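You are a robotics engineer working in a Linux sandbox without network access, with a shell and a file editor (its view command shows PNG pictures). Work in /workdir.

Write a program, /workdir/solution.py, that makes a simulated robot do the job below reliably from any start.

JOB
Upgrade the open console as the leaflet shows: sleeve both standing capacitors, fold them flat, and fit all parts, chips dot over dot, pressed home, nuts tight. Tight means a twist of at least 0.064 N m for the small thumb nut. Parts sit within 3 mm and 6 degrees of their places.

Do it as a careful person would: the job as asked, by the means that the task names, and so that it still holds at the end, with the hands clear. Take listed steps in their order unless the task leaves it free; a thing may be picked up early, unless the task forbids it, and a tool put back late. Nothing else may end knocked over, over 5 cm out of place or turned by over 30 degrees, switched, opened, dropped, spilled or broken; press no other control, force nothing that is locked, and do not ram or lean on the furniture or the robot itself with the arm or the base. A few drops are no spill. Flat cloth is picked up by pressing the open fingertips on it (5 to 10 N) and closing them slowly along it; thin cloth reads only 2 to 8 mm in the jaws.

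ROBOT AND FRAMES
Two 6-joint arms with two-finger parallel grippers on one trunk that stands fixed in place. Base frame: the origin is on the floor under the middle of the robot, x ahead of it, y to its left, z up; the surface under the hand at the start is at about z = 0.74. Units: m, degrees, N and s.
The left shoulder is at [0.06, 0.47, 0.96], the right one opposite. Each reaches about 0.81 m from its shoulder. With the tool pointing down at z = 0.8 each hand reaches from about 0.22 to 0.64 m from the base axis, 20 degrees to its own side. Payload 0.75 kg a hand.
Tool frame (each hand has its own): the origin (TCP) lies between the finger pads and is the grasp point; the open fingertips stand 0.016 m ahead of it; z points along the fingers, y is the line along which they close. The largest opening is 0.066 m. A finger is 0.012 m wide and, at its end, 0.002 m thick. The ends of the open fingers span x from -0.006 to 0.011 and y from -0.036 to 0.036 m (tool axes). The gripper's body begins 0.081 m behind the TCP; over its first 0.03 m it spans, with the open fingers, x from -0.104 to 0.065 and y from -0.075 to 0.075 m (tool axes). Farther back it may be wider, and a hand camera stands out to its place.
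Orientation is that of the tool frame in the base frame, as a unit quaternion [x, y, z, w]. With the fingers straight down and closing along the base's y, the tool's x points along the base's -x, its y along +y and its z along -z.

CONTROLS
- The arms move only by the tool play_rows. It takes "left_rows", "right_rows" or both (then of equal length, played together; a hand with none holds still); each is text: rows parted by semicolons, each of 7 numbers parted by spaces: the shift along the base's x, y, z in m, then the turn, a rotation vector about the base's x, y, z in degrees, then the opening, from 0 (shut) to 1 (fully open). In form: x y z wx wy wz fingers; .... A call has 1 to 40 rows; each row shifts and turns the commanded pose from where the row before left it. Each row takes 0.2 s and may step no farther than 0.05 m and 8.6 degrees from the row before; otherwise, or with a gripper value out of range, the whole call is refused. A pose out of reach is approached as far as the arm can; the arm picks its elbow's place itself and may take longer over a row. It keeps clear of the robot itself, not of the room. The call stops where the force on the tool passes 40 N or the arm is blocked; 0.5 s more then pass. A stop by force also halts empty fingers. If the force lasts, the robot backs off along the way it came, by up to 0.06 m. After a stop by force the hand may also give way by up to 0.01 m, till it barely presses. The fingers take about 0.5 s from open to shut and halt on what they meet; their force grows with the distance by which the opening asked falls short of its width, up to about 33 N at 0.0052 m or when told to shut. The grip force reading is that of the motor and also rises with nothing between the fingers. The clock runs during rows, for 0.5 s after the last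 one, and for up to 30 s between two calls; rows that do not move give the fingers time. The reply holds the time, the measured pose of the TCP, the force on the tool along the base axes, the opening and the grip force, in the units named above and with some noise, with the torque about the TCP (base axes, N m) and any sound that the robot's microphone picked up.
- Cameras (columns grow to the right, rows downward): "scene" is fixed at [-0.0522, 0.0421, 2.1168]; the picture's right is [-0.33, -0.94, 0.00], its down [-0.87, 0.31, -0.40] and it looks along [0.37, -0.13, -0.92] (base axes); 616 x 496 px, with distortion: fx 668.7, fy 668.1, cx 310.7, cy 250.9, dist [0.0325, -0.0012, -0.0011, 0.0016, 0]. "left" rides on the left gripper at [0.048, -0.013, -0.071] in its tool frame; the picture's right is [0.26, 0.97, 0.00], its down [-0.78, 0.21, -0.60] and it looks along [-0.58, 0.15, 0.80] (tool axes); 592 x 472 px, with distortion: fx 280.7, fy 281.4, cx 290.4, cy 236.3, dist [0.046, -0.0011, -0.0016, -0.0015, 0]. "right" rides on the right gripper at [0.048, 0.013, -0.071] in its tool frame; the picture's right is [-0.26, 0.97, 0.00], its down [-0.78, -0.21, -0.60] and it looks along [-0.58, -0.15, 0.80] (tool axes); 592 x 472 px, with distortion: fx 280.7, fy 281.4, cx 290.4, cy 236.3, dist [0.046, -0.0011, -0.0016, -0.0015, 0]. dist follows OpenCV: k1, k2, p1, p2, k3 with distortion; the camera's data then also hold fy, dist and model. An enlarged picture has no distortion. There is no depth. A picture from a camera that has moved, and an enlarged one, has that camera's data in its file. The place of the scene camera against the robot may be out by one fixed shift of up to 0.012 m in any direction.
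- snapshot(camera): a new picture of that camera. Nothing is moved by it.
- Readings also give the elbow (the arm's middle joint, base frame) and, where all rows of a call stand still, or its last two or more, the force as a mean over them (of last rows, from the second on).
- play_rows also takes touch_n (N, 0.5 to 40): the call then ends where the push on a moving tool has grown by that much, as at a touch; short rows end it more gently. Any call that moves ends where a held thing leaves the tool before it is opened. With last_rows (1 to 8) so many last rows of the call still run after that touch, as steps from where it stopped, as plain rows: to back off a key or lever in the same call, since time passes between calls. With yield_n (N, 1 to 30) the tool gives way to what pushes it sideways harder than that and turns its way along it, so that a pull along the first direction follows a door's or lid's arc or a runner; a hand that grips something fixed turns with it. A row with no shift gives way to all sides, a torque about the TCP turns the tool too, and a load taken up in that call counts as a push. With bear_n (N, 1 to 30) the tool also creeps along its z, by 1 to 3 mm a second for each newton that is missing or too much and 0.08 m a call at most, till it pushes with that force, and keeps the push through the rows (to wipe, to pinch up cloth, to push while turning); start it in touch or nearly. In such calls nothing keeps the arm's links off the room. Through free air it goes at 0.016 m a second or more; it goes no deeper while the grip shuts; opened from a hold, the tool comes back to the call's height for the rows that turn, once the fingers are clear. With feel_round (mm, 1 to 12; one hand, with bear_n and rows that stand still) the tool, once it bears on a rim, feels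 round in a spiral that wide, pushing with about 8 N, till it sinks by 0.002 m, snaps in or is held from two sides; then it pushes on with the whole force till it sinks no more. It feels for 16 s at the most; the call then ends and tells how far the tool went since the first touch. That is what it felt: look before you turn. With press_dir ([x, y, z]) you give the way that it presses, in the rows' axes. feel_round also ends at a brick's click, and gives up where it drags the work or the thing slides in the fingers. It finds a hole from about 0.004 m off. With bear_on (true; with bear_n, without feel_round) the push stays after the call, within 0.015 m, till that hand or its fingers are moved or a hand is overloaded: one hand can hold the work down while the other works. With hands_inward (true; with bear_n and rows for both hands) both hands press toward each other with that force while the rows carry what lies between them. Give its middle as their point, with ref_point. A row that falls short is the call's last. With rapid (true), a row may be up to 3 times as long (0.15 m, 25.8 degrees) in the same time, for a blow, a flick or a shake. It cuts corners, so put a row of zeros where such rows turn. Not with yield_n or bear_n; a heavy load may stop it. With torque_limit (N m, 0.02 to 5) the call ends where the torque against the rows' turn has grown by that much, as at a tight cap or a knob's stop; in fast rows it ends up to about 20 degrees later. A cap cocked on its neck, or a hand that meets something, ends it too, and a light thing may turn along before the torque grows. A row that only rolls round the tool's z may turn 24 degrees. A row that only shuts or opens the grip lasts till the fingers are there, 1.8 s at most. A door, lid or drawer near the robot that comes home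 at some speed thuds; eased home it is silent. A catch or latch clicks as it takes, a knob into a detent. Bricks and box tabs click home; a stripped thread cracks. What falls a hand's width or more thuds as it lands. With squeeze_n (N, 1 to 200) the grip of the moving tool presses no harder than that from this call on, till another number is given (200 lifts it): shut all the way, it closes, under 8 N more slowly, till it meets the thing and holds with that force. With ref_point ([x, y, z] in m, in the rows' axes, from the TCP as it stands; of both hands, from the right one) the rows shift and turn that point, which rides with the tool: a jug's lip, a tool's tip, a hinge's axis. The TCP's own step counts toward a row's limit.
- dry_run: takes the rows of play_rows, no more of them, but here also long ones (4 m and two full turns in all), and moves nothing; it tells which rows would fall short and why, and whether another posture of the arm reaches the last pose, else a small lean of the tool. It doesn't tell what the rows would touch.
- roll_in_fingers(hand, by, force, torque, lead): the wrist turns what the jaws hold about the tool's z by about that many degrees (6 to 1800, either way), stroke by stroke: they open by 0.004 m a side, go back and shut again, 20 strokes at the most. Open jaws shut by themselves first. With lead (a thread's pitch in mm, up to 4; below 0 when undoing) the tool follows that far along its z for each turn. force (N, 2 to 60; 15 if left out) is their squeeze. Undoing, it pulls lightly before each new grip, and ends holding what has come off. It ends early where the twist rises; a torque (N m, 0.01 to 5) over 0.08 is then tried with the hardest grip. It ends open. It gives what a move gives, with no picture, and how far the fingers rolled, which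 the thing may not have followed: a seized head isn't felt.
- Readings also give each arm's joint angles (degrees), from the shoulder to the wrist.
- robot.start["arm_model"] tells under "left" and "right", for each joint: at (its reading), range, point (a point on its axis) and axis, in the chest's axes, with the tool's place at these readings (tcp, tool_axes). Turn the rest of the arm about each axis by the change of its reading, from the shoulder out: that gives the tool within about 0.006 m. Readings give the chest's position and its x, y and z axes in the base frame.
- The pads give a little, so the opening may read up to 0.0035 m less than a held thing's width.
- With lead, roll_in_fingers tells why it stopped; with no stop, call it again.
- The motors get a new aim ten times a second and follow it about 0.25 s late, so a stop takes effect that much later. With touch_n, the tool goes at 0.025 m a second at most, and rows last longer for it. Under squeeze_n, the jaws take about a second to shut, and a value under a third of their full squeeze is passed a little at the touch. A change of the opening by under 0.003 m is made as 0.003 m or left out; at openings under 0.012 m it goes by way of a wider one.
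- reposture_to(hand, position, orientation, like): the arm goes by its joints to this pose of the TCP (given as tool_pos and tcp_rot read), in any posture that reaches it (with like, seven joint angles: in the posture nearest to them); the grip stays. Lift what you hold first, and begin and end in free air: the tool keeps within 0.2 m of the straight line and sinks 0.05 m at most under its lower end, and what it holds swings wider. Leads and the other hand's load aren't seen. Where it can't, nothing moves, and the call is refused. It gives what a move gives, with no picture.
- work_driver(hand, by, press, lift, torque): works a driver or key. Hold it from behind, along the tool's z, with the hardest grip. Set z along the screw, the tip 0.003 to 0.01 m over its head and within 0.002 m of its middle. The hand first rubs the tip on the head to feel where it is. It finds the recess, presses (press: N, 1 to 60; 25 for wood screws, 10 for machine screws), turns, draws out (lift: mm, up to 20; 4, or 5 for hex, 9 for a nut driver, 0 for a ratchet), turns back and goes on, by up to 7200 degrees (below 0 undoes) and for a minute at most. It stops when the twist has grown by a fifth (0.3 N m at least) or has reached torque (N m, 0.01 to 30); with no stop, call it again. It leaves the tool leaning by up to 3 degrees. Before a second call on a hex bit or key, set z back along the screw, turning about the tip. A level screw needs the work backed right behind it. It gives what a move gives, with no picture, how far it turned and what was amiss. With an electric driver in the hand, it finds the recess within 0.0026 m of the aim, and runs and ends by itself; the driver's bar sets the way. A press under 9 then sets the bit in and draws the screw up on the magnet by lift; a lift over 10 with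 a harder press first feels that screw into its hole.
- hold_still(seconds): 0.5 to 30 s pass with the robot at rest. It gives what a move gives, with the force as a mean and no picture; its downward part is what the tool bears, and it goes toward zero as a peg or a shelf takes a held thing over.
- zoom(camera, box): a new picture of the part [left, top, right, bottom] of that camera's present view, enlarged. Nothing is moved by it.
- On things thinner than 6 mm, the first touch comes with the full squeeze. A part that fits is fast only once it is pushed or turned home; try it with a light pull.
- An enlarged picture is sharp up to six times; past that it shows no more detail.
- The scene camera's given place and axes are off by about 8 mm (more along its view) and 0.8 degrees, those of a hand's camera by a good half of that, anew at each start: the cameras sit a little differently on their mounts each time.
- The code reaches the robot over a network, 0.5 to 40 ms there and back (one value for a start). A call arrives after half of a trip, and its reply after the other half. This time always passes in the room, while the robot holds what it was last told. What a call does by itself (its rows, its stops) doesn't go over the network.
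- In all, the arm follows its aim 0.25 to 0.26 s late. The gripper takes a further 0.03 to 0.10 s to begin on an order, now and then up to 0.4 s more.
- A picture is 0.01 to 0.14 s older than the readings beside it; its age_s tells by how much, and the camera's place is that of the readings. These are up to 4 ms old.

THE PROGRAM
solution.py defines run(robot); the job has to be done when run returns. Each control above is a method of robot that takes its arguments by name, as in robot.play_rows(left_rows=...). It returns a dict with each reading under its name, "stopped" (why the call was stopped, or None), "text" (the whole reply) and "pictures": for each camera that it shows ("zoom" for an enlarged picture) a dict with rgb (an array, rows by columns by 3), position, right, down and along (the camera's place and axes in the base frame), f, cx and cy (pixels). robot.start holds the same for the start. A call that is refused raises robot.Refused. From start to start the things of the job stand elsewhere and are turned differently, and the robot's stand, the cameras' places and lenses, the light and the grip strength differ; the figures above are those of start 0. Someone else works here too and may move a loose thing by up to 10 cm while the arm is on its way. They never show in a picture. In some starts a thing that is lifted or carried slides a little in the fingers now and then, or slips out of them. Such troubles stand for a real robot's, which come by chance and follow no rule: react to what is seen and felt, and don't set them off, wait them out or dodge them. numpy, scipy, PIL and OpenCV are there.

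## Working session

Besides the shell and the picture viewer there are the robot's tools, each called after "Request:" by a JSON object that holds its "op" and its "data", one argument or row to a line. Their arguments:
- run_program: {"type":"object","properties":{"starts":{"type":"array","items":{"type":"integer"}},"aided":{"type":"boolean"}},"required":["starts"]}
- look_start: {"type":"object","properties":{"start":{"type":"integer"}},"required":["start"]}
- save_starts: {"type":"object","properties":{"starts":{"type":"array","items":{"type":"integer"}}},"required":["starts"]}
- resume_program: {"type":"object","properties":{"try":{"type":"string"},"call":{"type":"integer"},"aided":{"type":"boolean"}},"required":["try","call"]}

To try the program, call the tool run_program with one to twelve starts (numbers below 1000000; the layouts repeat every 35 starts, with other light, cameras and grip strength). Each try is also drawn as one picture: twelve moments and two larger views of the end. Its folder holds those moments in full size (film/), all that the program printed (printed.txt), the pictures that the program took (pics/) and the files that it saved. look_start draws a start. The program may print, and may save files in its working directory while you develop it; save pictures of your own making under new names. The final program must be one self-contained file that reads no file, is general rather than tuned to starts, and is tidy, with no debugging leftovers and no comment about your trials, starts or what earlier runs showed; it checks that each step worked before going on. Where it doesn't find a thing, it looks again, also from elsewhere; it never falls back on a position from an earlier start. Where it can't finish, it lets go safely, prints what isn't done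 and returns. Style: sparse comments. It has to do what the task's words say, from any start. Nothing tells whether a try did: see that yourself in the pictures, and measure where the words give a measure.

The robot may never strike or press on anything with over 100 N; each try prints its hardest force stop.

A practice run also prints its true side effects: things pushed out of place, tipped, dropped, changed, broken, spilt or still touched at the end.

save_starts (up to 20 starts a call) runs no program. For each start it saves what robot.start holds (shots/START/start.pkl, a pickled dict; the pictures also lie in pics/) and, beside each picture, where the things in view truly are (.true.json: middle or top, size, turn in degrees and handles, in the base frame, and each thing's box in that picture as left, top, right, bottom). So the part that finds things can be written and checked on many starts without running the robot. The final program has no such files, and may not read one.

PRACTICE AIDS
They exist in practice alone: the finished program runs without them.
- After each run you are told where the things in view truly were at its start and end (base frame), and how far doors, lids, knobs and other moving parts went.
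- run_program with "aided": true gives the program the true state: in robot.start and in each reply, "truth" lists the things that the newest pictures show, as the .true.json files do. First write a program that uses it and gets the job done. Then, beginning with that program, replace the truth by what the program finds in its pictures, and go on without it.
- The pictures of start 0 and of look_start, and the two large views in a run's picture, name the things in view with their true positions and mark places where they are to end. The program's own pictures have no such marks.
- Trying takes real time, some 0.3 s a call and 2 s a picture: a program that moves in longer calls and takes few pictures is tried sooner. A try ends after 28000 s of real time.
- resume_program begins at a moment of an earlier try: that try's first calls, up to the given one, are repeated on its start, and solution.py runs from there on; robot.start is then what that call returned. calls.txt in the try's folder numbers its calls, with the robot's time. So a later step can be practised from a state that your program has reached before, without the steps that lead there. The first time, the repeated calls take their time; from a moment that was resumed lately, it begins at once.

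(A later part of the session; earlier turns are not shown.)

```bash
cd /workdir; cat src/d_arm.py src/e_room.py
```

```text
from c_models import *


# ---------------------------------------------------------------- kinematics
# Joint vector: heading, shoulder, elbow, forearm roll, wrist pitch, hand roll.

def spin(axis, a):
    R = np.zeros(np.shape(a) + (3, 3))
    j, k = (axis + 1) % 3, (axis + 2) % 3
    R[..., axis, axis] = 1
    R[..., j, j] = R[..., k, k] = np.cos(a)
    R[..., k, j], R[..., j, k] = np.sin(a), -np.sin(a)
    return R


class Chain:
    """The arm as its motors read it."""

    def __init__(self, start, side):
        model = start['arm_model'][side]
        at = np.array(model['point']) * 1000
        self.shoulder = at[1] + np.array(start['chest position']) * 1000
        self.upper, self.fore = norm(at[3] - at[1]), norm(at[5] - at[3])
        self.hand = norm(np.array(model['tcp']) * 1000 - at[5])
        self.sign = np.sign(model['axis'][0][2])
        outward = rot(EZ, self.sign * model['at'][0] * DEG) @ EX
        self.lean = np.arctan2((at[3] - at[1]) @ outward, (at[3] - at[1])[2]) - model['at'][1] * DEG

    def frames(self, q):
        """Tool pose, and each joint's axis and a point on it."""
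        heading = spin(2, q[0])
        elbow = self.shoulder + heading @ spin(1, q[1] + self.lean)[:, 2] * self.upper
        fore = heading @ spin(1, q[1] + q[2])
        wrist = elbow + fore[:, 2] * self.fore
        rolled = fore @ spin(2, q[3])
        R = rolled @ spin(1, q[4]) @ spin(2, q[5])
        axes = np.array([EZ, heading[:, 1], heading[:, 1], fore[:, 2], rolled[:, 1], R[:, 2]])
        points = np.array([self.shoulder, self.shoulder, elbow, wrist, wrist, wrist])
        return pose(R, wrist + R[:, 2] * self.hand), axes, points

    def tool(self, q):
        return self.frames(q)[0]

    def jacobian(self, q):
        M, axes, points = self.frames(q)
        return np.r_[np.cross(axes, M[:3, 3] - points).T, axes.T]

    def joints(self, M):
        """Joint angles for one tool pose or many; NaN where it is too far."""
        w = M[..., :3, 3] - self.hand * M[..., :3, 2] - self.shoulder
        r, d = norm(w[..., :2]), norm(w)
        c = (self.upper ** 2 + d * d - self.fore ** 2) / (2 * self.upper * d)
        a = np.arctan2(r, w[..., 2]) - np.arccos(np.where(np.abs(c) < 1, c, np.nan))
        b = np.arctan2(r - self.upper * np.sin(a), w[..., 2] - self.upper * np.cos(a))
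        heading = np.arctan2(w[..., 1], w[..., 0])
        W = np.swapaxes(spin(2, heading) @ spin(1, b), -1, -2) @ M[..., :3, :3]
        return np.stack([heading, a - self.lean, b - a + self.lean, np.arctan2(W[..., 1, 2], W[..., 0, 2]),
                         np.arccos(np.clip(W[..., 2, 2], -1, 1)), np.arctan2(W[..., 2, 1], -W[..., 2, 0])], -1)

    def lead(self, q, slack):
        """The command that holds the joints at q, each at a share (-1 to 1) of its friction."""
        M, axes, points = self.frames(q)
        upper, fore, hand = np.diff([*points[1:4], M[:3, 3]], axis=0) @ [np.cos(q[0]), np.sin(q[0]), 0] / 300
        wrist = 0.28 * axes[3:5] @ np.cross(EZ, M[:3, 2])
        sag = np.array([0, -upper - 0.68 * fore - 0.36 * hand, -0.4 * fore - 0.1 * hand, *wrist, 0]) * DEG
        return q + sag + slack * (FRICTION + np.abs(sag) * [0, 0.46, 0.1, 0, 0, 0])

    def read(self, reply, side):
        """Joint angles that agree best with all the readings of a reply."""
        angles = np.array(reply[side + '_joint angles'])[[0, 1, 3, 4, 5, 6]] * DEG
        q = angles * [self.sign, 1, 1, self.sign, 1, self.sign]
        M, axes, points = self.frames(q)
        R = Rotation.from_quat(reply[side + '_tcp_rot']).as_matrix()
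        elbow = np.cross(axes, points[2] - points).T * (np.arange(6) < 2)
        J = np.r_[self.jacobian(q), elbow, np.eye(6)]
        miss = np.r_[np.array(reply[side + '_tool_pos']) * 1000 - M[:3, 3], rotvec(R @ M[:3, :3].T),
                     np.array(reply[side + '_elbow']) * 1000 - points[2], np.zeros(6)]
        w = 1 / np.repeat([0.08, 0.06 * DEG, 0.1, 0.05 * DEG], [3, 3, 3, 6])
        return q + np.linalg.lstsq(J * w[:, None], miss * w, rcond=None)[0]


LOWEST = np.array([-100, -60, 34, -115, 14, -165]) * DEG
HIGHEST = np.array([100, 66, 150, 115, 118, 165]) * DEG
FRICTION = np.array([0.1, 0.47, 0.27, 0.06, 0.1, 0.09]) * DEG
GIVE = np.array([0.4, 0.21, 0.18, 0.9, 0.9, 2.0]) * DEG / 1000
JAWS = 66.0


class Trouble(Exception):
    """A step that did not go as planned."""


class Arm:
    """One arm: moves it in spite of friction, and learns from pictures where it truly is."""

    def __init__(self, robot, side):
        self.robot, self.side = robot, side
        self.chain = Chain(robot.start, side)
        self.offsets, self.base, self.sightings, self.heard = np.zeros(6), np.eye(4), [], []
        self.note(robot.start)
        self.mount = inv(self.chain.tool(self.q)) @ camera_pose(robot.start['pictures'][side])
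        self.opening, self.adrift = JAWS, True
        self.lose_aim()

    def note(self, reply):
        self.reply, self.q = reply, self.chain.read(reply, self.side)
        self.gap = reply[self.side + '_finger_gap'] * 1000
        self.force, self.torque = np.array(reply[self.side + '_force']), np.array(reply[self.side + '_ft_torque'])
        self.heard += re.findall(r'^heard: (.*)', reply['text'], re.M)

    def lose_aim(self):
        self.aim, self.goal = self.chain.tool(self.q), self.q.copy()
        self.trim, self.slack = np.zeros(6), np.zeros(6)

    def tool_at(self, q):
        return self.base @ self.chain.tool(q + self.offsets)

    @property
    def tool(self):
        return self.tool_at(self.q)

    def solve(self, M):
        return self.chain.joints(inv(self.base) @ M) - self.offsets

    def reaches(self, q, spare=0.0):
        return np.all((q > LOWEST + spare) & (q < HIGHEST - spare), -1)

    def repose(self, q):
        """Goes to a pose in free air in a way that makes the commanded pose known."""
        M = self.chain.tool(q)
        like = np.insert(q * [self.chain.sign, 1, 1, self.chain.sign, 1, self.chain.sign], 2, 0) / DEG
        self.note(self.robot.reposture_to(hand=self.side, position=list(M[:3, 3] / 1000), like=list(like),
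                                          orientation=list(Rotation.from_matrix(M[:3, :3]).as_quat())))
        self.lose_aim()
        if not self.reply['stopped']:
            self.aim, self.adrift = M, False

    def send(self, aims, pace=1.0, rest=0, **options):
        """Plays rows through the commanded poses; pace is the share of the longest allowed row."""
        rows = []
        for M in aims:
            move, turn = M[:3, 3] - self.aim[:3, 3], rotvec(M[:3, :3] @ self.aim[:3, :3].T) / DEG
            n = int(max(norm(move) / 49, norm(turn) / 8.5) / pace) + 1
            rows += [np.r_[move / 1000, turn] / n] * n
            self.aim = M
        rows += [np.zeros(6)] * rest
        for first in range(0, len(rows), 40):
            text = ';'.join(' '.join(f'{v:.6f}' for v in (*row, min(self.opening / JAWS, 1))) for row in rows[first:first + 40])
            self.note(self.robot.play_rows(**{self.side + '_rows': text}, **options))
            self.adrift |= 'out of reach' in self.reply['text']
            if self.reply['stopped'] or 'out of reach' in self.reply['text']:
                self.lose_aim()
                raise Trouble(self.reply['stopped'] or 'out of reach')

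    def through(self, qs, pace=1.0, rest=1, learn=1.0):
        """Moves through joint poses, leading each joint by its friction; learn is the weight on a miss in height."""
        aims, far = [], np.max(np.abs(qs[-1] - self.goal)) > 6 * DEG
        self.trim *= np.clip(1.2 - np.max(np.abs(qs[-1] - self.goal)) / (20 * DEG), 0, 1)
        for q in qs:
            way = np.clip((q - self.goal) / (0.12 * DEG), -1, 1)
            self.slack = self.slack + np.abs(way) * (np.sign(way) - self.slack)
            self.goal = q
            aims.append(self.command())
        self.send(aims, pace, rest)
        if learn is not None:
            self.correct(0.8 if far else 0.55, learn)

    def tip_jacobian(self):
        J = self.chain.jacobian(self.q)
        J[:3] += np.cross(J[3:].T, TIP * self.chain.tool(self.q)[:3, 2]).T
        return J

    def correct(self, gain, height=1.0, rest=1.0):
        """Trims the command against what the fingertips miss of their goal, mostly with the wrist."""
        J = self.tip_jacobian()
        miss = np.clip(J @ (self.goal - self.q), -5, 5) * [rest, rest, height, rest, rest, rest]
        ready = (np.array([0.12, 0.3, 0.1, 0.5, 0.5, 0.5]) * DEG) ** 2
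        tolerance = np.diag(np.array([0.25, 0.25, 1.2, 0.4 * DEG, 0.4 * DEG, 0.3 * DEG]) ** 2)
        self.trim = np.clip(self.trim + gain * ready * (J.T @ np.linalg.solve(J * ready @ J.T + tolerance, miss)),
                            -2 * DEG, 2 * DEG)

    def command(self, extra=0.0):
        return self.chain.tool(self.chain.lead(self.goal, self.slack) + self.trim + extra)

    def sway(self, radius):
        """Circles the fingertips twice, by the joints that have little friction."""
        turns = np.linspace(0, 4 * np.pi, 21)[1:]
        offsets = np.array([np.cos(turns), np.sin(turns)]) * radius * np.sin(turns / 4)
        J, ready = self.tip_jacobian()[:2], np.array([0.15, 0, 0, 1, 1, 0])
        self.send([self.command(step) for step in ready * (np.linalg.solve(J * ready @ J.T, offsets).T @ J)], rest=1)

    def relax(self):
        """Takes off any push without moving."""
        self.goal, self.slack, self.trim = self.q.copy(), np.zeros(6), np.zeros(6)
        self.send([self.command()], rest=1)

    def line(self, M, step=12.0, **how):
        """Moves the tool along a straight line."""
        here = self.tool_at(self.goal)
        far, turn = apart(here, M)
        n = int(max(far / step, turn / (6 * DEG))) + 1
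        qs = self.solve(np.array([blend(here, M, (k + 1) / n) for k in range(n)]))
        if not np.all(self.reaches(qs, -3.5 * DEG)):
            raise Trouble('out of reach')
        self.through(qs, **how)

    def roll(self, q, to, pace=2.7, rest=1, **options):
        """Holds the arm at q and rolls the hand, which shakes the friction off the other joints."""
        turn = to - self.goal[5]
        n = int(abs(turn) / (8.5 * pace * DEG)) + 1
        self.goal, self.slack = np.r_[q[:5], self.goal[5]], np.zeros(6)
        aims = [self.command() @ pose(rot(EZ, turn * k / n)) for k in range(n + 1)]
        self.goal[5] = to
        self.send(aims, pace + 0.01, rest, **options)

    def grip(self, opening, squeeze=None):
        self.opening = float(np.clip(opening, 0, JAWS))
        self.send([], rest=2, **({'squeeze_n': squeeze} if squeeze else {}))

    def push(self, forces, rest=2):
        """Pushes with the fingertips at their goal, by each of the forces in turn."""
        M, axes, points = self.chain.frames(self.goal)
        levers = np.cross(axes, apply(M, TIP_MIDDLE) - points) @ self.base[:3, :3].T
        torques = np.reshape(forces, (-1, 3)) @ levers.T
        self.slack = np.where(np.abs(torques[-1]) > 300, np.sign(torques[-1]), self.slack)
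        self.send([self.command(GIVE * torque) for torque in torques], 0.25, rest)

    def look(self, box=(0, 0, 592, 472), settle=True):
        if settle:
            self.note(self.robot.hold_still(seconds=0.5))
        picture = self.robot.zoom(camera=self.side, box=[int(round(v)) for v in box])['pictures']['zoom']
        view = View(picture, self.tool @ self.mount)
        block_fingers(view, self.mount, self.gap)
        spy.keep(view, self)  #dev
        return view

    def look_at(self, point, size, settle=True):
        """An enlarged picture that is about size wide at the point."""
        lens = self.robot.start['pictures'][self.side]
        height, width = lens['rgb'].shape[:2]
        c = apply(inv(self.tool @ self.mount), point)
        u = c[:2] / max(c[2], 1) * lens['f'] + [lens['cx'], lens['cy']]
        share = np.clip(size * lens['f'] / max(c[2], 1) / height, 1 / 6, 1)
        extent = share * np.array([width, height])
        corner = np.clip(u - extent / 2, 0, [width, height] - extent)
        return self.look(np.r_[corner, corner + extent], settle)

    def find_mount(self):
        """Measures where the camera sits on the hand from the outline of the fingers."""
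        shots = []
        for opening in (22, JAWS):
            self.grip(opening)
            view = self.look(settle=False)
            view.blocked[:] = 0
            view.camera = self.mount
            shots.append((FingerOutline(self.gap), view))
        steps = np.stack(np.meshgrid(*[np.arange(-24, 24.1, 1.5)] * 3), -1).reshape(-1, 3)
        score = -0.001 * norm(steps)
        for outline, view in shots:
            matcher = Matcher(view, 5)
            P, along, out, tone = (v[::3] for v in outline.edges(None)[:4])
            n = project_edges(view, inv(self.mount), P, along, out)[2]
            for point, way in zip(P, n):
                score += matcher.support(view.project(point + steps), way, -1) / len(P)
        best = None
        for k in np.argsort(-score)[[0, 5, 20]]:
            M = shift(steps[k])
            for reach in (12, 6):
                prior, scores = stiffness(6, 0.5), []
                for outline, view in shots:
                    fit = fit_edges(outline, view, M, reach, prior, M if scores else shift(steps[k]))
                    M, prior = fit.pose, prior + fit.info
                    scores.append(fit.score)
            if best is None or sum(scores) > best[0]:
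                best = sum(scores), M
        spy.log('mount', best[0], (inv(best[1]) @ self.mount)[:3, 3])  #dev
        if best[0] > 1.2:
            self.mount = inv(best[1]) @ self.mount
        return best[0] > 1.2

    def learn(self, tool, info):
        """Takes in a true tool pose, with its information in the tool's axes, for the present readings."""
        self.sightings.append((self.q, tool, info))
        prior = np.r_[np.array([1.2, 0.7, 0.9, 3, 2, 3]) * DEG, 60, 60, 1.5, np.array([0.15, 0.15, 10]) * DEG] ** -2
        about = shift(450, 0, 750)
        x = np.r_[self.offsets, untwist(inv(about) @ self.base @ about)]
        for _ in range(4):
            A, b = np.diag(prior), -prior * x
            for q, true, weight in self.sightings:
                M = self.tool_at(q)
                back = np.kron(np.eye(2), M[:3, :3].T)
                moved = np.eye(6)
                moved[:3, 3:] = np.cross(np.eye(3), M[:3, 3] - about[:3, 3]).T
                turned = np.kron(np.eye(2), self.base[:3, :3]) @ self.chain.jacobian(q + self.offsets)
                J, miss = back @ np.c_[turned, moved], untwist(inv(M) @ true)
                weight = weight / (1 + (miss @ weight @ miss / 40 if len(self.sightings) > 3 else 0))
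                A, b = A + J.T @ weight @ J, b + J.T @ weight @ miss
            x = x + np.linalg.solve(A, b)
            self.offsets, self.base = x[:6], about @ twist(x[6:]) @ inv(about)


def camera_pose(picture):
    u, _, v = np.linalg.svd(np.array([picture['right'], picture['down'], picture['along']]).T)
    return pose(u @ v, np.array(picture['position']) * 1000)


def carried(info, X):
    """The information on a pose M, restated for the pose M X."""
    A = np.kron(np.eye(2), X[:3, :3])
    A[:3, 3:] = np.cross(X[:3, 3], X[:3, :3].T).T
    return A.T @ info @ A
from d_arm import *


# ---------------------------------------------------------------- room for the hand

def lattice(lo, hi, step):
    """Points on the faces of a box."""
    axes = [np.linspace(a, b, int(np.ceil((b - a) / step)) + 1) for a, b in zip(lo, hi)]
    P = np.stack(np.meshgrid(*axes), -1).reshape(-1, 3)
    return P[np.any((P <= np.array(lo) + 1e-6) | (P >= np.array(hi) - 1e-6), 1)]


def finger_points(levels, step):
    rings = []
    for z in levels:
        d = TIP - z
        lo, hi = (-2 - 0.364 * d, 0.09 * d, z), (8.8 + 0.2 * d + 0.5 * max(d - 50, 0), min(2 + 0.44 * d, 32), z)
        P = lattice(lo, hi, step)
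        rings.append(P[np.any((P <= lo)[:, :2] | (P >= hi)[:, :2], 1)])
    return np.concatenate(rings)


FINGER_END = finger_points((16, 13, 9, 5, 0, -5, -10, -16), 3.2)
FINGER_ROOT = finger_points((-24, -34, -44, -56, -70), 11)
HAND_BODY = np.concatenate([lattice((-38, -75, -111), (38, 75, -79), 16), lattice((-106, -24, -140), (-45, 24, -93), 16),
                            lattice((38, -28, -95), (62, 28, -66), 16), lattice((-42, -42, -240), (42, 42, -130), 45)])


class Terrain:
    """Heights over the table, on a grid of one millimetre."""

    ORIGIN, SIZE = np.array([100, -760]), (850, 1460)

    def __init__(self, level):
        self.fine = np.full(self.SIZE, level, np.float32) if np.isscalar(level) else level.copy()
        self._wide = None

    def raise_to(self, points, height):
        hull = cv2.convexHull(np.round((points[:, :2] - self.ORIGIN)[:, ::-1]).astype(np.int32))
        (x0, y0), (x1, y1) = np.maximum(hull.min((0, 1)), 0), np.maximum(hull.max((0, 1)) + 1, 0)
        patch = self.fine[y0:y1, x0:x1]
        if patch.size:
            np.maximum(patch, cv2.fillConvexPoly(np.zeros_like(patch), hull - [x0, y0], float(height)), out=patch)
        self._wide = None

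    def add(self, pieces, M):
        for p in pieces:
            if not p.flat:
                P = apply(M, hull_points(p))
                self.raise_to(P, P[:, 2].max())

    def height(self, P, wide=False):
        if wide and self._wide is None:
            self._wide = cv2.dilate(self.fine, np.ones((17, 17), np.uint8))
        i = np.clip((P[..., 0] - self.ORIGIN[0] + 0.5).astype(int), 0, self.SIZE[0] - 1)
        j = np.clip((P[..., 1] - self.ORIGIN[1] + 0.5).astype(int), 0, self.SIZE[1] - 1)
        return (self._wide if wide else self.fine)[i, j]

    def over(self, tools, points, wide):
        """How high above the terrain the lowest of the points stands, for each tool pose."""
        lowest, points = np.zeros(len(tools)), np.c_[points, np.ones(len(points))].astype(np.float32)
        for k in range(0, len(tools), 200):
            P = points @ np.swapaxes(tools[k:k + 200, :3], 1, 2).astype(np.float32)
            lowest[k:k + 200] = np.min(P[..., 2] - self.height(P, wide), 1)
        return lowest

    def body_room(self, tools, gap):
        return self.over(tools, np.concatenate([HAND_BODY] + both_fingers(FINGER_ROOT, gap)), True)

    def tip_room(self, tools, gap, wide=False):
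        return self.over(tools, np.concatenate(both_fingers(FINGER_END[::3 if wide else 1], gap)), wide)

    def room(self, tools, gap, load=None):
        room = np.minimum(self.body_room(tools, gap), self.tip_room(tools, gap, True))
        return room if load is None else np.minimum(room, self.over(tools, load, True))


def poses(R, p):
    M = np.zeros((len(R), 4, 4))
    M[:, :3, :3], M[:, :3, 3], M[:, 3, 3] = R, p, 1
    return M


def hand_turns(leans, headings=12, rolls=18):
    """Orientations of a hand that points down, or leans by one of the given angles."""
    out = [rot([np.cos(a), np.sin(a), 0], lean * DEG) @ spin(2, np.arange(rolls) * 2 * np.pi / rolls) @ rot(EY, np.pi)
           for lean in leans for a in np.arange(headings if lean else 1) * 2 * np.pi / headings]
    return np.concatenate(out)


def effort(q, since):
    return np.max(np.abs(q - since) * [1.5, 1.5, 1, 1, 1, 1], -1)


def travel(arm, q, terrain, load=None):
    """Moves by the joints to q, over everything in between."""
    up, home = np.array([0, -1, 0, 0, 1, 0]), np.array([0, -8, 100, 0, 85, 0]) * DEG

    def leg(a, b, step):
        return np.linspace(a, b, int(np.max(np.abs(b - a)) / (step * DEG)) + 2)[1:]

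    def room(qs):
        return terrain.room(np.array([arm.tool_at(x) for x in qs]), max(arm.gap, arm.opening), load)

    def rows(a, b):
        tools = [arm.chain.tool(x) for x in [a, *leg(a, b, 3)]]
        steps = np.array([apart(A, B) for A, B in zip(tools, tools[1:])]) / [46, 8 * DEG]
        return np.linspace(a, b, int(steps.max() * len(steps)) + 2)[1:]

    if arm.adrift and room([arm.q])[0] > 60:
        arm.repose(arm.q)
    ends = room([arm.goal, q])
    short = effort(q, arm.goal) < 12 * DEG
    needs = min(ends[0] - 2, 10), min(ends.min() - 2, 12) if short else 24, min(ends[1] - 2, 10)
    best = np.inf, None
    for draw_in, lift in itertools.product((0, 0.3, 0.7), np.array([0, 2.5, 5, 8, 12, 17, 24]) * DEG):
        a, b = (np.clip(x + lift * up, np.minimum(LOWEST, x), np.maximum(HIGHEST, x)) for x in (arm.goal, q))
        c, d = (x + draw_in * (home - x) * [0, 1, 1, 0, 1, 0] for x in (a, b))
        stops = arm.goal, a, c, d, b, q
        legs = [(x, y, needs[k]) for x, y, k in zip(stops, stops[1:], (0, 1, 1, 1, 2)) if np.any(x != y)]
        lack = sum(np.clip(need - room(leg(x, y, 2)), 0, 40).sum() for x, y, need in legs)
        if lack < best[0]:
            best = lack, legs
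        if lack == 0:
            break
    spy.log('tight travel', best[0], ends) if best[0] else None  #dev
    if best[0] > 400:
        raise Trouble('no free way for the arm')
    ways = [rows(x, y) for x, y, _ in best[1]]
    arm.through([x for way in ways for x in (*way, way[-1])] or [q])


def viewpoints(arm, point, distance, terrain, load=None, pixel=(0.0, -0.42)):
    """Joint poses that show the point clear of the fingers, and how far from straight down each looks."""
    R = hand_turns((0, 10, 20, 30, 42))
    ray = arm.mount[:3, :3] @ unit(np.r_[pixel, 1])
    tools = poses(R, point - R @ (arm.mount[:3, 3] + distance * ray))
    q = arm.solve(tools)
    good = np.flatnonzero(arm.reaches(q, 2 * DEG) & (np.abs(q[:, 3]) < 70 * DEG))
    good = good[terrain.room(tools[good], JAWS, load) > 14] if len(good) else good
    return q[good], R[good] @ ray
```

```bash
cd /workdir; cat src/f_bench.py src/g_sight.py src/h_plan.py
```

```text
from e_room import *


# ---------------------------------------------------------------- the bench

CONSOLE, TRAY = Shape(console_pieces(), 2.0), Shape(tray_pieces(), 4.0)
PARKED = {'left': (270, 375, 1010), 'right': (280, -450, 1010)}


def level(M, z):
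    """The same place and heading, level and at the given height."""
    return pose(rot(EZ, np.arctan2(M[1, 0], M[0, 0])), (M[0, 3], M[1, 3], z))


def green_outline(view):
    """The middle and heading of the largest green patch, and whether it has the board's size."""
    rgb = view.soft(1.5)
    green = (rgb[..., 1] > 1.12 * rgb[..., 0] + 6) & (rgb[..., 1] > 1.08 * rgb[..., 2] + 3) & (view.blocked == 0)
    green = cv2.morphologyEx(green.astype(np.uint8), cv2.MORPH_CLOSE, np.ones((7, 7), np.uint8))
    patches = cv2.findContours(cv2.morphologyEx(green, cv2.MORPH_OPEN, np.ones((5, 5), np.uint8)),
                               cv2.RETR_EXTERNAL, cv2.CHAIN_APPROX_NONE)[0]
    grounds = [view.on_level(c[:, 0], FLOOR + PCB)[:, :2].astype(np.float32) for c in patches]
    grounds = [g for g in grounds if norm(g.mean(0) - [470, -50]) < 300]
    if not grounds:
        return None
    middle, size, heading = cv2.minAreaRect(max(grounds, key=cv2.contourArea))
    return pose(rot(EZ, (heading + 90 * (size[0] < size[1])) * DEG), (*middle, FLOOR))


def placed(piece, M):
    """A copy of the piece, moved by a pose that keeps its sides about parallel to the axes."""
    R, moved = np.round(M[:3, :3]), copy.copy(piece)
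    middle, half = apply(M, (piece.lo + piece.hi) / 2), np.abs(R) @ (piece.hi - piece.lo) / 2
    moved.lo, moved.hi = middle - half, middle + half
    moved.axis = int(np.argmax(np.abs(R[:, piece.axis])))
    moved.facing = piece.facing * int(R[moved.axis, piece.axis])
    return moved


class Part:
    """A part and where it lies; once it is fitted, seat is its pose on the console."""

    def __init__(self, kind, M):
        self.kind, self.pose, self.seat = kind, M, None

    @property
    def middle(self):
        return apply(self.pose, self.kind.middle)


class Bench:
    """What is known of the bench, and how the arms are measured against it."""

    def __init__(self, robot):
        self.robot = robot
        self.arms = [Arm(robot, side) for side in ('right', 'left')]
        self.console = self.tray = None
        self.parts, self.folded, self.clutter, self.surveyed = [], [False, False], [], False
        self.random = np.random.default_rng(0)
        self._board = None, None

    def fitted(self):
        return [p for p in self.parts if p.seat is not None]

    def set_console(self, M):
        self.console = level(M, FLOOR)
        for part in self.fitted():
            part.pose = self.console @ part.seat

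    def capacitor(self, k):
        """The pose on the console of a capacitor's pivot, with z along the capacitor."""
        return pose(rot(EX, np.pi / 2 * self.folded[k]), (*CAPACITORS[k], CAP_PIVOT))

    def board(self):
        """The console with all that is fitted, as one shape."""
        state = [p.seat.tobytes() for p in self.fitted()] + self.folded
        if state != self._board[0]:
            pieces = CONSOLE.pieces + [placed(CAPACITOR, self.capacitor(k)) for k in (0, 1)]
            for part in self.fitted():
                pieces += [placed(p, part.seat) for p in part.kind.shape.pieces if p.weight >= 0.5]
            for p in pieces[len(CONSOLE.pieces):]:
                p.weight *= 0.3
            self._board = state, Shape(pieces, 2.0)
        return self._board[1]

    def terrain(self, without=()):
        land = Terrain(TABLE)
        x, y = (455, -50) if self.tray is None else self.tray[:2, 3]
        unsure = 50 * (self.tray is None)
        for lo, hi in (((0, -190), (175, 190)), ((0, -800), (950, y - 535)), ((x - 75 - unsure, y + 555 - unsure), (950, 800))):
            land.raise_to(corners((*lo, 0), (*hi, 0)), 2000)
        for rise in range(0, 330, 10):
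            land.raise_to(corners((x + 162 - unsure + 0.25 * rise, y - 350, 0), (950, y + 240, 0)), TABLE + rise + 10)
        land.raise_to(corners((x + 175, y + 370, 0), (950, 800, 0)), TABLE + 50)
        if not self.surveyed:
            land.raise_to(corners((190, -800, 0), (950, 800, 0)), FLOOR + 35)
            land.raise_to(corners((x - 150, y - 210, 0), (950, y + 190, 0)), FLOOR + 62)
            return land
        land.add([box(300, 720, (-5, 0))] + TRAY.pieces, self.tray)
        land.add([box(262, 172, (0, PCB + 2.6))] + CONSOLE.pieces, self.console)
        for k in (0, 1):
            land.add([CAPACITOR, LEAD], self.console @ self.capacitor(k))
        for part in self.parts:
            if part not in without:
                land.add(part.kind.hull, part.pose)
        for points in self.clutter:
            land.raise_to(points, points[:, 2].max())
        return land

    def parking(self, arm):
        return arm.solve(pose(rot(EY, np.pi), PARKED[arm.side]))

    def park(self, arm):
        travel(arm, self.parking(arm), self.terrain())

    def find_console(self, arm):
        """Finds the console with no knowledge of where it stands."""
        aim = np.array([470, -50, FLOOR + PCB])
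        for attempt in range(6):
            q, rays = viewpoints(arm, aim, 380, self.terrain())
            cost = angle(rays, -EZ) + 0.3 * np.abs(q[:, 5] - q[:, 0]) + self.random.uniform(0, 0.2 * attempt, len(q))
            travel(arm, q[np.argmin(cost)], self.terrain())
            view = arm.look()
            M = green_outline(view)
            if M is not None:
                fits = [fit_edges(CONSOLE, view, M @ pose(rot(EZ, turn)), reach, stiffness(30, 8))
                        for turn in (0, np.pi) for reach in (12, 24)]
                fit = max(fits, key=lambda f: f.score)
                spy.log('find', [f.score for f in fits], fit.seen); spy.show(view, 'find', (CONSOLE, fit.pose))  #dev
                if fit.score > 0.45:
                    return view, fit
                aim = apply(M, [0, 0, PCB])
        raise Trouble('the console was not found')

    def take_sighting(self, arm, view, fit):
        tool = inv(fit.pose) @ view.camera @ inv(arm.mount)
        doubt = 0.3 * np.linalg.inv(carried(fit.info, tool)) + np.linalg.inv(stiffness(0.35, 0.12))
        arm.learn(self.console @ tool, np.linalg.inv(doubt))

    def calibrate(self, arm):
        """Learns the arm's errors from pictures of the console, taken in unlike postures."""
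        view, fit = self.find_console(arm)
        first = self.console is None
        if first:
            self.console = level(fit.pose, FLOOR)
        self.take_sighting(arm, view, fit)
        for attempt in range(14):
            misses = attempt + 1 - len(arm.sightings)
            point = self.console[:3, 3] + [-20, 50 if arm.side == 'left' else -50, PCB]
            q, rays = viewpoints(arm, point, (230, 190, 160)[min(attempt, 2)], self.terrain())
            seen = np.array([s[0] for s in arm.sightings])
            novelty = np.min(norm((q[:, None] - seen) * [3, 1.5, 1, 1, 2, 0.5]), 1)
            cost = 0.25 * effort(q, arm.goal) - novelty + 3 * np.maximum(angle(rays, -EZ) - 40 * DEG, 0)
            travel(arm, q[np.argmin(cost + self.random.uniform(0, 0.2 + 0.3 * misses, len(q)))], self.terrain())
            view = arm.look((60, 0, 532, 376))
            wide = len(arm.sightings) < 4
            fit = track(CONSOLE, view, self.console, 45 if wide else 15, stiffness(20, 6), (-4, 0, 4) if wide else (0,))
            fit = fit_edges(CONSOLE, view, fit.pose, 8, stiffness(20, 6))
            spy.log('cal', fit.score, fit.seen, untwist(inv(self.console) @ fit.pose) / [1, 1, 1, DEG, DEG, DEG])  #dev
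            if fit.score > 0.47 and fit.seen > 300:
                self.take_sighting(arm, view, fit)
            if len(arm.sightings) >= 7:
                break
        if len(arm.sightings) < 4:
            raise Trouble('the console could not be measured')
        spy.log('calibrated', arm.side, arm.offsets / DEG, untwist(arm.base), untwist(self.console))  #dev

    def square_up(self):
        """Shifts and turns all that is known so that the measured shoulders lie where the robot has them."""
        true = np.array([arm.chain.shoulder for arm in self.arms])
        seen = np.array([apply(arm.base, arm.chain.shoulder) for arm in self.arms])
        back = shift(true.mean(0) * [1, 1, 0]) @ pose(swing((seen[1] - seen[0]) * [1, 1, 0], true[1] - true[0]))
        back = back @ shift(-seen.mean(0) * [1, 1, 0])
        self.console = back @ self.console
        for arm in self.arms:
            arm.base, arm.sightings = back @ arm.base, [(q, back @ tool, info) for q, tool, info in arm.sightings]
        spy.log('square', norm(seen[1] - seen[0]), untwist(self.console))  #dev

    def prepare(self):
        for arm in self.arms:
            arm.repose(self.parking(arm))
        for arm in self.arms:
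            for turn in (0, 25, -25, 50):
                if turn:
                    travel(arm, self.parking(arm) + [0, 0, 0, 0, 0, turn * DEG], self.terrain())
                if arm.find_mount():
                    break
        for arm in self.arms:
            self.calibrate(arm)
            self.park(arm)
        self.square_up()
from f_bench import *


class Eyes(Bench):
    def clear_for(self, arm):
        for other in self.arms:
            if other is not arm and effort(other.q, self.parking(other)) > 12 * DEG:
                self.park(other)

    def look_down(self, point, distance, size, arms=None, unlike=()):
        """A picture of a point from as nearly overhead as can be, or from a side unlike those of earlier views."""
        land, best = self.terrain(), (np.inf, None, None)
        for arm in arms or self.arms:
            q, rays = viewpoints(arm, point, distance, land)
            cost = angle(rays, -EZ) + 0.1 * effort(q, arm.goal) + 0.1 * (effort(arm.q, self.parking(arm)) < 12 * DEG)
            for view in unlike:
                cost += 2 * np.maximum(25 * DEG - angle(rays, point - view.camera[:3, 3]), 0)
            if len(q) and cost.min() < best[0]:
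                best = cost.min(), arm, q[np.argmin(cost)]
        _, arm, q = best
        if arm is None:
            raise Trouble('no camera can see there')
        self.clear_for(arm)
        arm.opening = JAWS
        travel(arm, q, land)
        return arm.look_at(point, size)

    def find_tray(self, arm):
        first = self.tray is None
        M = shift(*(self.console[:2, 3] - [20, 0]), FLOOR) if first else self.tray
        view = self.look_down(apply(M, [0, 220 if arm.side == 'left' else -220, 0]), 380, 480, [arm])
        fit = track(TRAY, view, M, 70 if first else 12, stiffness((20, 20, 1), (0.3, 0.3, 1)), grain=1.2)
        spy.log('tray', fit.score, fit.seen, untwist(fit.pose) / [1, 1, 1, DEG, DEG, DEG]); spy.show(view, 'tray', (TRAY, fit.pose))  #dev
        self.tray = level(fit.pose if first else blend(M, fit.pose, 0.5), FLOOR)

    def survey(self):
        views = []
        for arm, side in zip(self.arms, (-1, 1)):
            self.find_tray(arm)
            for row, y in enumerate((75, 225, 375)):
                for x in (-140, 0, 140)[::1 - 2 * (row % 2)]:
                    views.append(self.look_down(apply(self.tray, [x, side * y, 0]), 280, 225, [arm]))
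        spy.state('survey', views=[v.n for v in views], tray=self.tray, console=self.console)  #dev
from g_sight import *


# ---------------------------------------------------------------- choosing how to hold a part

TIP_CORNERS = np.array([[x, y, TIP] for x in (-2, 8.8) for y in (0, 2)])
HAND_OUTLINE = np.concatenate([corners((-38, -75, -111), (38, 75, -79)), corners((-106, -24, -140), (-45, 24, -93)),
                               corners((38, -28, -95), (62, 28, -66)), corners((-42, -42, -240), (42, 42, -130))])
MARGINS = ((5.0, 0.0), (3.0, 0.25), (1.6, 0.7))


def hand_cost(arm, tools, terrain, gap, rise=30.0, lean_cost=0.7):
    """How awkward each tool pose is, coming down from above; infinite where it can't be done."""
    cost = np.full(len(tools), np.inf)
    lean = np.arccos(np.clip(-tools[:, 2, 2], -1, 1))
    k = np.flatnonzero(lean < 72 * DEG)
    q, raised = arm.solve(tools[k]), arm.solve(shift(0, 0, rise) @ tools[k])
    fine = arm.reaches(q, 0.5 * DEG) & arm.reaches(raised, 0.5 * DEG)
    k, q = k[fine], q[fine]
    fine = terrain.over(tools[k], HAND_OUTLINE, True) > 4
    k, q = k[fine], q[fine] / DEG
    room = terrain.body_room(tools[k], gap)
    strain = (np.maximum(56 - q[:, 2], 0) / 24) ** 2 + (np.maximum(np.abs(q[:, 3]) - 50, 0) / 60) ** 2
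    strain += (np.maximum(32 - q[:, 4], 0) / 18) ** 2 + (np.maximum(np.abs(q[:, 5]) - 120, 0) / 80) ** 2
    cost[k] = np.where(room > 4, strain + lean_cost * (lean[k] / (45 * DEG)) ** 2 + 3 / np.maximum(room, 1), np.inf)
    return cost


class Chances:
    """The cost of each hold on a part at one pose, and which of its like poses and which opening that takes."""

    def __init__(self, arm, kind, M, terrain, seat=False, floor=None, lean_cost=0.7):
        G, poor, grips = kind.holds()
        widths = np.array([g.width for g in grips])
        likes = M @ kind.likes[::1 if floor is None or not kind.round else 2]
        self.pose, self.likes = M, likes
        self.cost = np.full(poor.shape, np.inf)
        self.like, self.margin = np.zeros(poor.shape, int), np.zeros(poor.shape)
        for width in np.unique(widths):
            ways = np.flatnonzero((widths == width) & [g.fits or not seat for g in grips])
            tools = (likes[:, None] @ G[ways, 4]).reshape(-1, 4, 4)
            coarse = hand_cost(arm, tools, terrain, min(width + 10, JAWS), lean_cost=lean_cost)
            coarse = (coarse + 3 * np.abs(tools[:, 2, 1]) * kind.round).reshape(len(likes), -1)
            for rank in np.argsort(coarse, 0)[:1 if floor is not None else 10]:
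                use = np.isfinite(coarse[rank, np.arange(len(ways))])
                if use.any():
                    self._weigh(ways[use], rank[use], coarse[rank[use], np.flatnonzero(use)], G, width, terrain, floor)

    def _weigh(self, ways, like, coarse, G, width, terrain, floor):
        tools = (self.likes[like][:, None] @ G[ways]).reshape(-1, 4, 4)
        if floor is not None:
            tips = np.concatenate(both_fingers(TIP_CORNERS, width + 10))
            rooms = [np.min(tools[:, 2, :3] @ tips.T, 1) + tools[:, 2, 3] - floor]
        else:
            swept = [terrain.tip_room(tools, min(width + 2 * m, JAWS)) for m in (0, 1.6, 3.2, 5, 6.6)]
            rooms = [np.min(swept[:n], 0) for n in (5, 4, 3)]
        for room, (margin, extra) in zip(rooms, MARGINS):
            cost = np.where(room > -0.2, extra + 0.3 / (np.maximum(room, 0) + 0.7), np.inf).reshape(len(ways), -1)
            cost = cost + coarse[:, None]
            better = cost < self.cost[ways]
            for mine, new in ((self.cost, cost), (self.like, like[:, None]), (self.margin, margin)):
                mine[ways] = np.where(better, new, mine[ways])


class Move:
    """One hold on a part, from where it lies to its seat or to a free spot."""

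    def __init__(self, arm, kind, start, end, index, final):
        G, _, grips = kind.holds()
        self.arm, self.hold, self.final = arm, G[index], final
        self.axis, self.width = grips[index[0]].axis, grips[index[0]].width
        self.like = inv(start.pose) @ start.likes[start.like[index]]
        self.target = end.likes[end.like[index]]
        self.openings = [min(self.width + 2 * c.margin[index], JAWS) for c in (start, end)]


def free_spots(terrain, tray, radius):
    """Level places with nothing near, and their heights."""
    grid = np.stack(np.meshgrid(np.arange(200, 640, 2.0), np.arange(-520, 440, 2.0), indexing='ij'), -1)
    height = terrain.height(grid)
    on_table = grid[..., 0] > tray[0, 3] - 186
    room = np.max([2 * cv2.distanceTransform(((height == z) & on_table).astype(np.uint8), cv2.DIST_L2, 5)
                   for z in (FLOOR, TABLE)], 0)
    spots = []
    for wish in ((330, 0), (340, 130), (340, -140), (400, 230), (400, -260)):
        cost = norm(grid - wish) + 25 * (height == TABLE) + 4 * np.maximum(radius + 22 - room, 0)
        i, j = np.unravel_index(np.argmin(np.where(room > radius + 7, cost, np.inf)), cost.shape)
        if room[i, j] > radius + 7 and all(norm(grid[i, j] - s[:2]) > 30 for s in spots):
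            spots.append(np.r_[grid[i, j], height[i, j]])
    return spots


def plan(bench, part, seat, barred=(), lean_cost=0.7):
    """The first move of the cheapest way to the seat; with no seat, a move to a free spot."""
    kind, terrain = part.kind, bench.terrain([part])
    G, poor, _ = kind.holds()
    starts = [Chances(arm, kind, part.pose, terrain) for arm in bench.arms]
    for start, arm in zip(starts, bench.arms):
        for side, tool in barred:
            near = np.einsum('ij,...ij', tool[:3, :3], start.likes[start.like][..., :3, :3] @ G[..., :3, :3]) > 2.9
            start.cost = start.cost + 1.5 * near * (side == arm.side)
    ends = [] if seat is None else [Chances(arm, kind, seat, terrain, True, lean_cost=lean_cost) for arm in bench.arms]
    choices = [(starts[a].cost + poor + end.cost, a, end, True) for a, end in enumerate(ends)]
    if min([c[0].min() for c in choices], default=np.inf) > 4.0:
        spots = free_spots(terrain, bench.tray, kind.radius)
        stages = [[Chances(arm, kind, M, terrain, floor=spot[2]) for arm in bench.arms] for spot in spots
                  for rest in kind.rests for turn in range(1 if kind.round and abs(rest[2, 2]) > 0.9 else 12)
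                  for M in [pose(rot(EZ, turn * 30 * DEG), spot) @ rest]]
        costs = np.array([[c.cost for c in stage] for stage in stages]).reshape(-1, 2, *poor.shape)
        left = np.zeros(len(stages))
        if ends:
            onward = direct = np.array([end.cost for end in ends])
            for _ in range(3):
                left = 1.2 + np.min(costs + poor + onward, (1, 2, 3))
                onward = np.minimum(direct, np.min(costs + left[:, None, None, None], 0, initial=np.inf))
        choices += [(starts[a].cost + poor + stage[a].cost + rest, a, stage[a], False)
                    for stage, rest in zip(stages, left) for a in (0, 1)]
    cost, a, end, final = min(choices, key=lambda c: c[0].min(), default=(np.array(np.inf), 0, None, False))
    if not np.isfinite(cost.min()):
        raise Trouble(f'no way to hold the {kind.name}')
    index = np.unravel_index(np.argmin(cost), cost.shape)
    spy.log('plan', kind.name, bench.arms[a].side, 'final' if final else 'stage', cost.min(), starts[a].cost[index], poor[index], end.cost[index], 'tip', apply(G[index], TIP_MIDDLE), 'z', G[index][:3, 2], 'y', G[index][:3, 1])  #dev
    return Move(bench.arms[a], kind, starts[a], end, index, final)
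```

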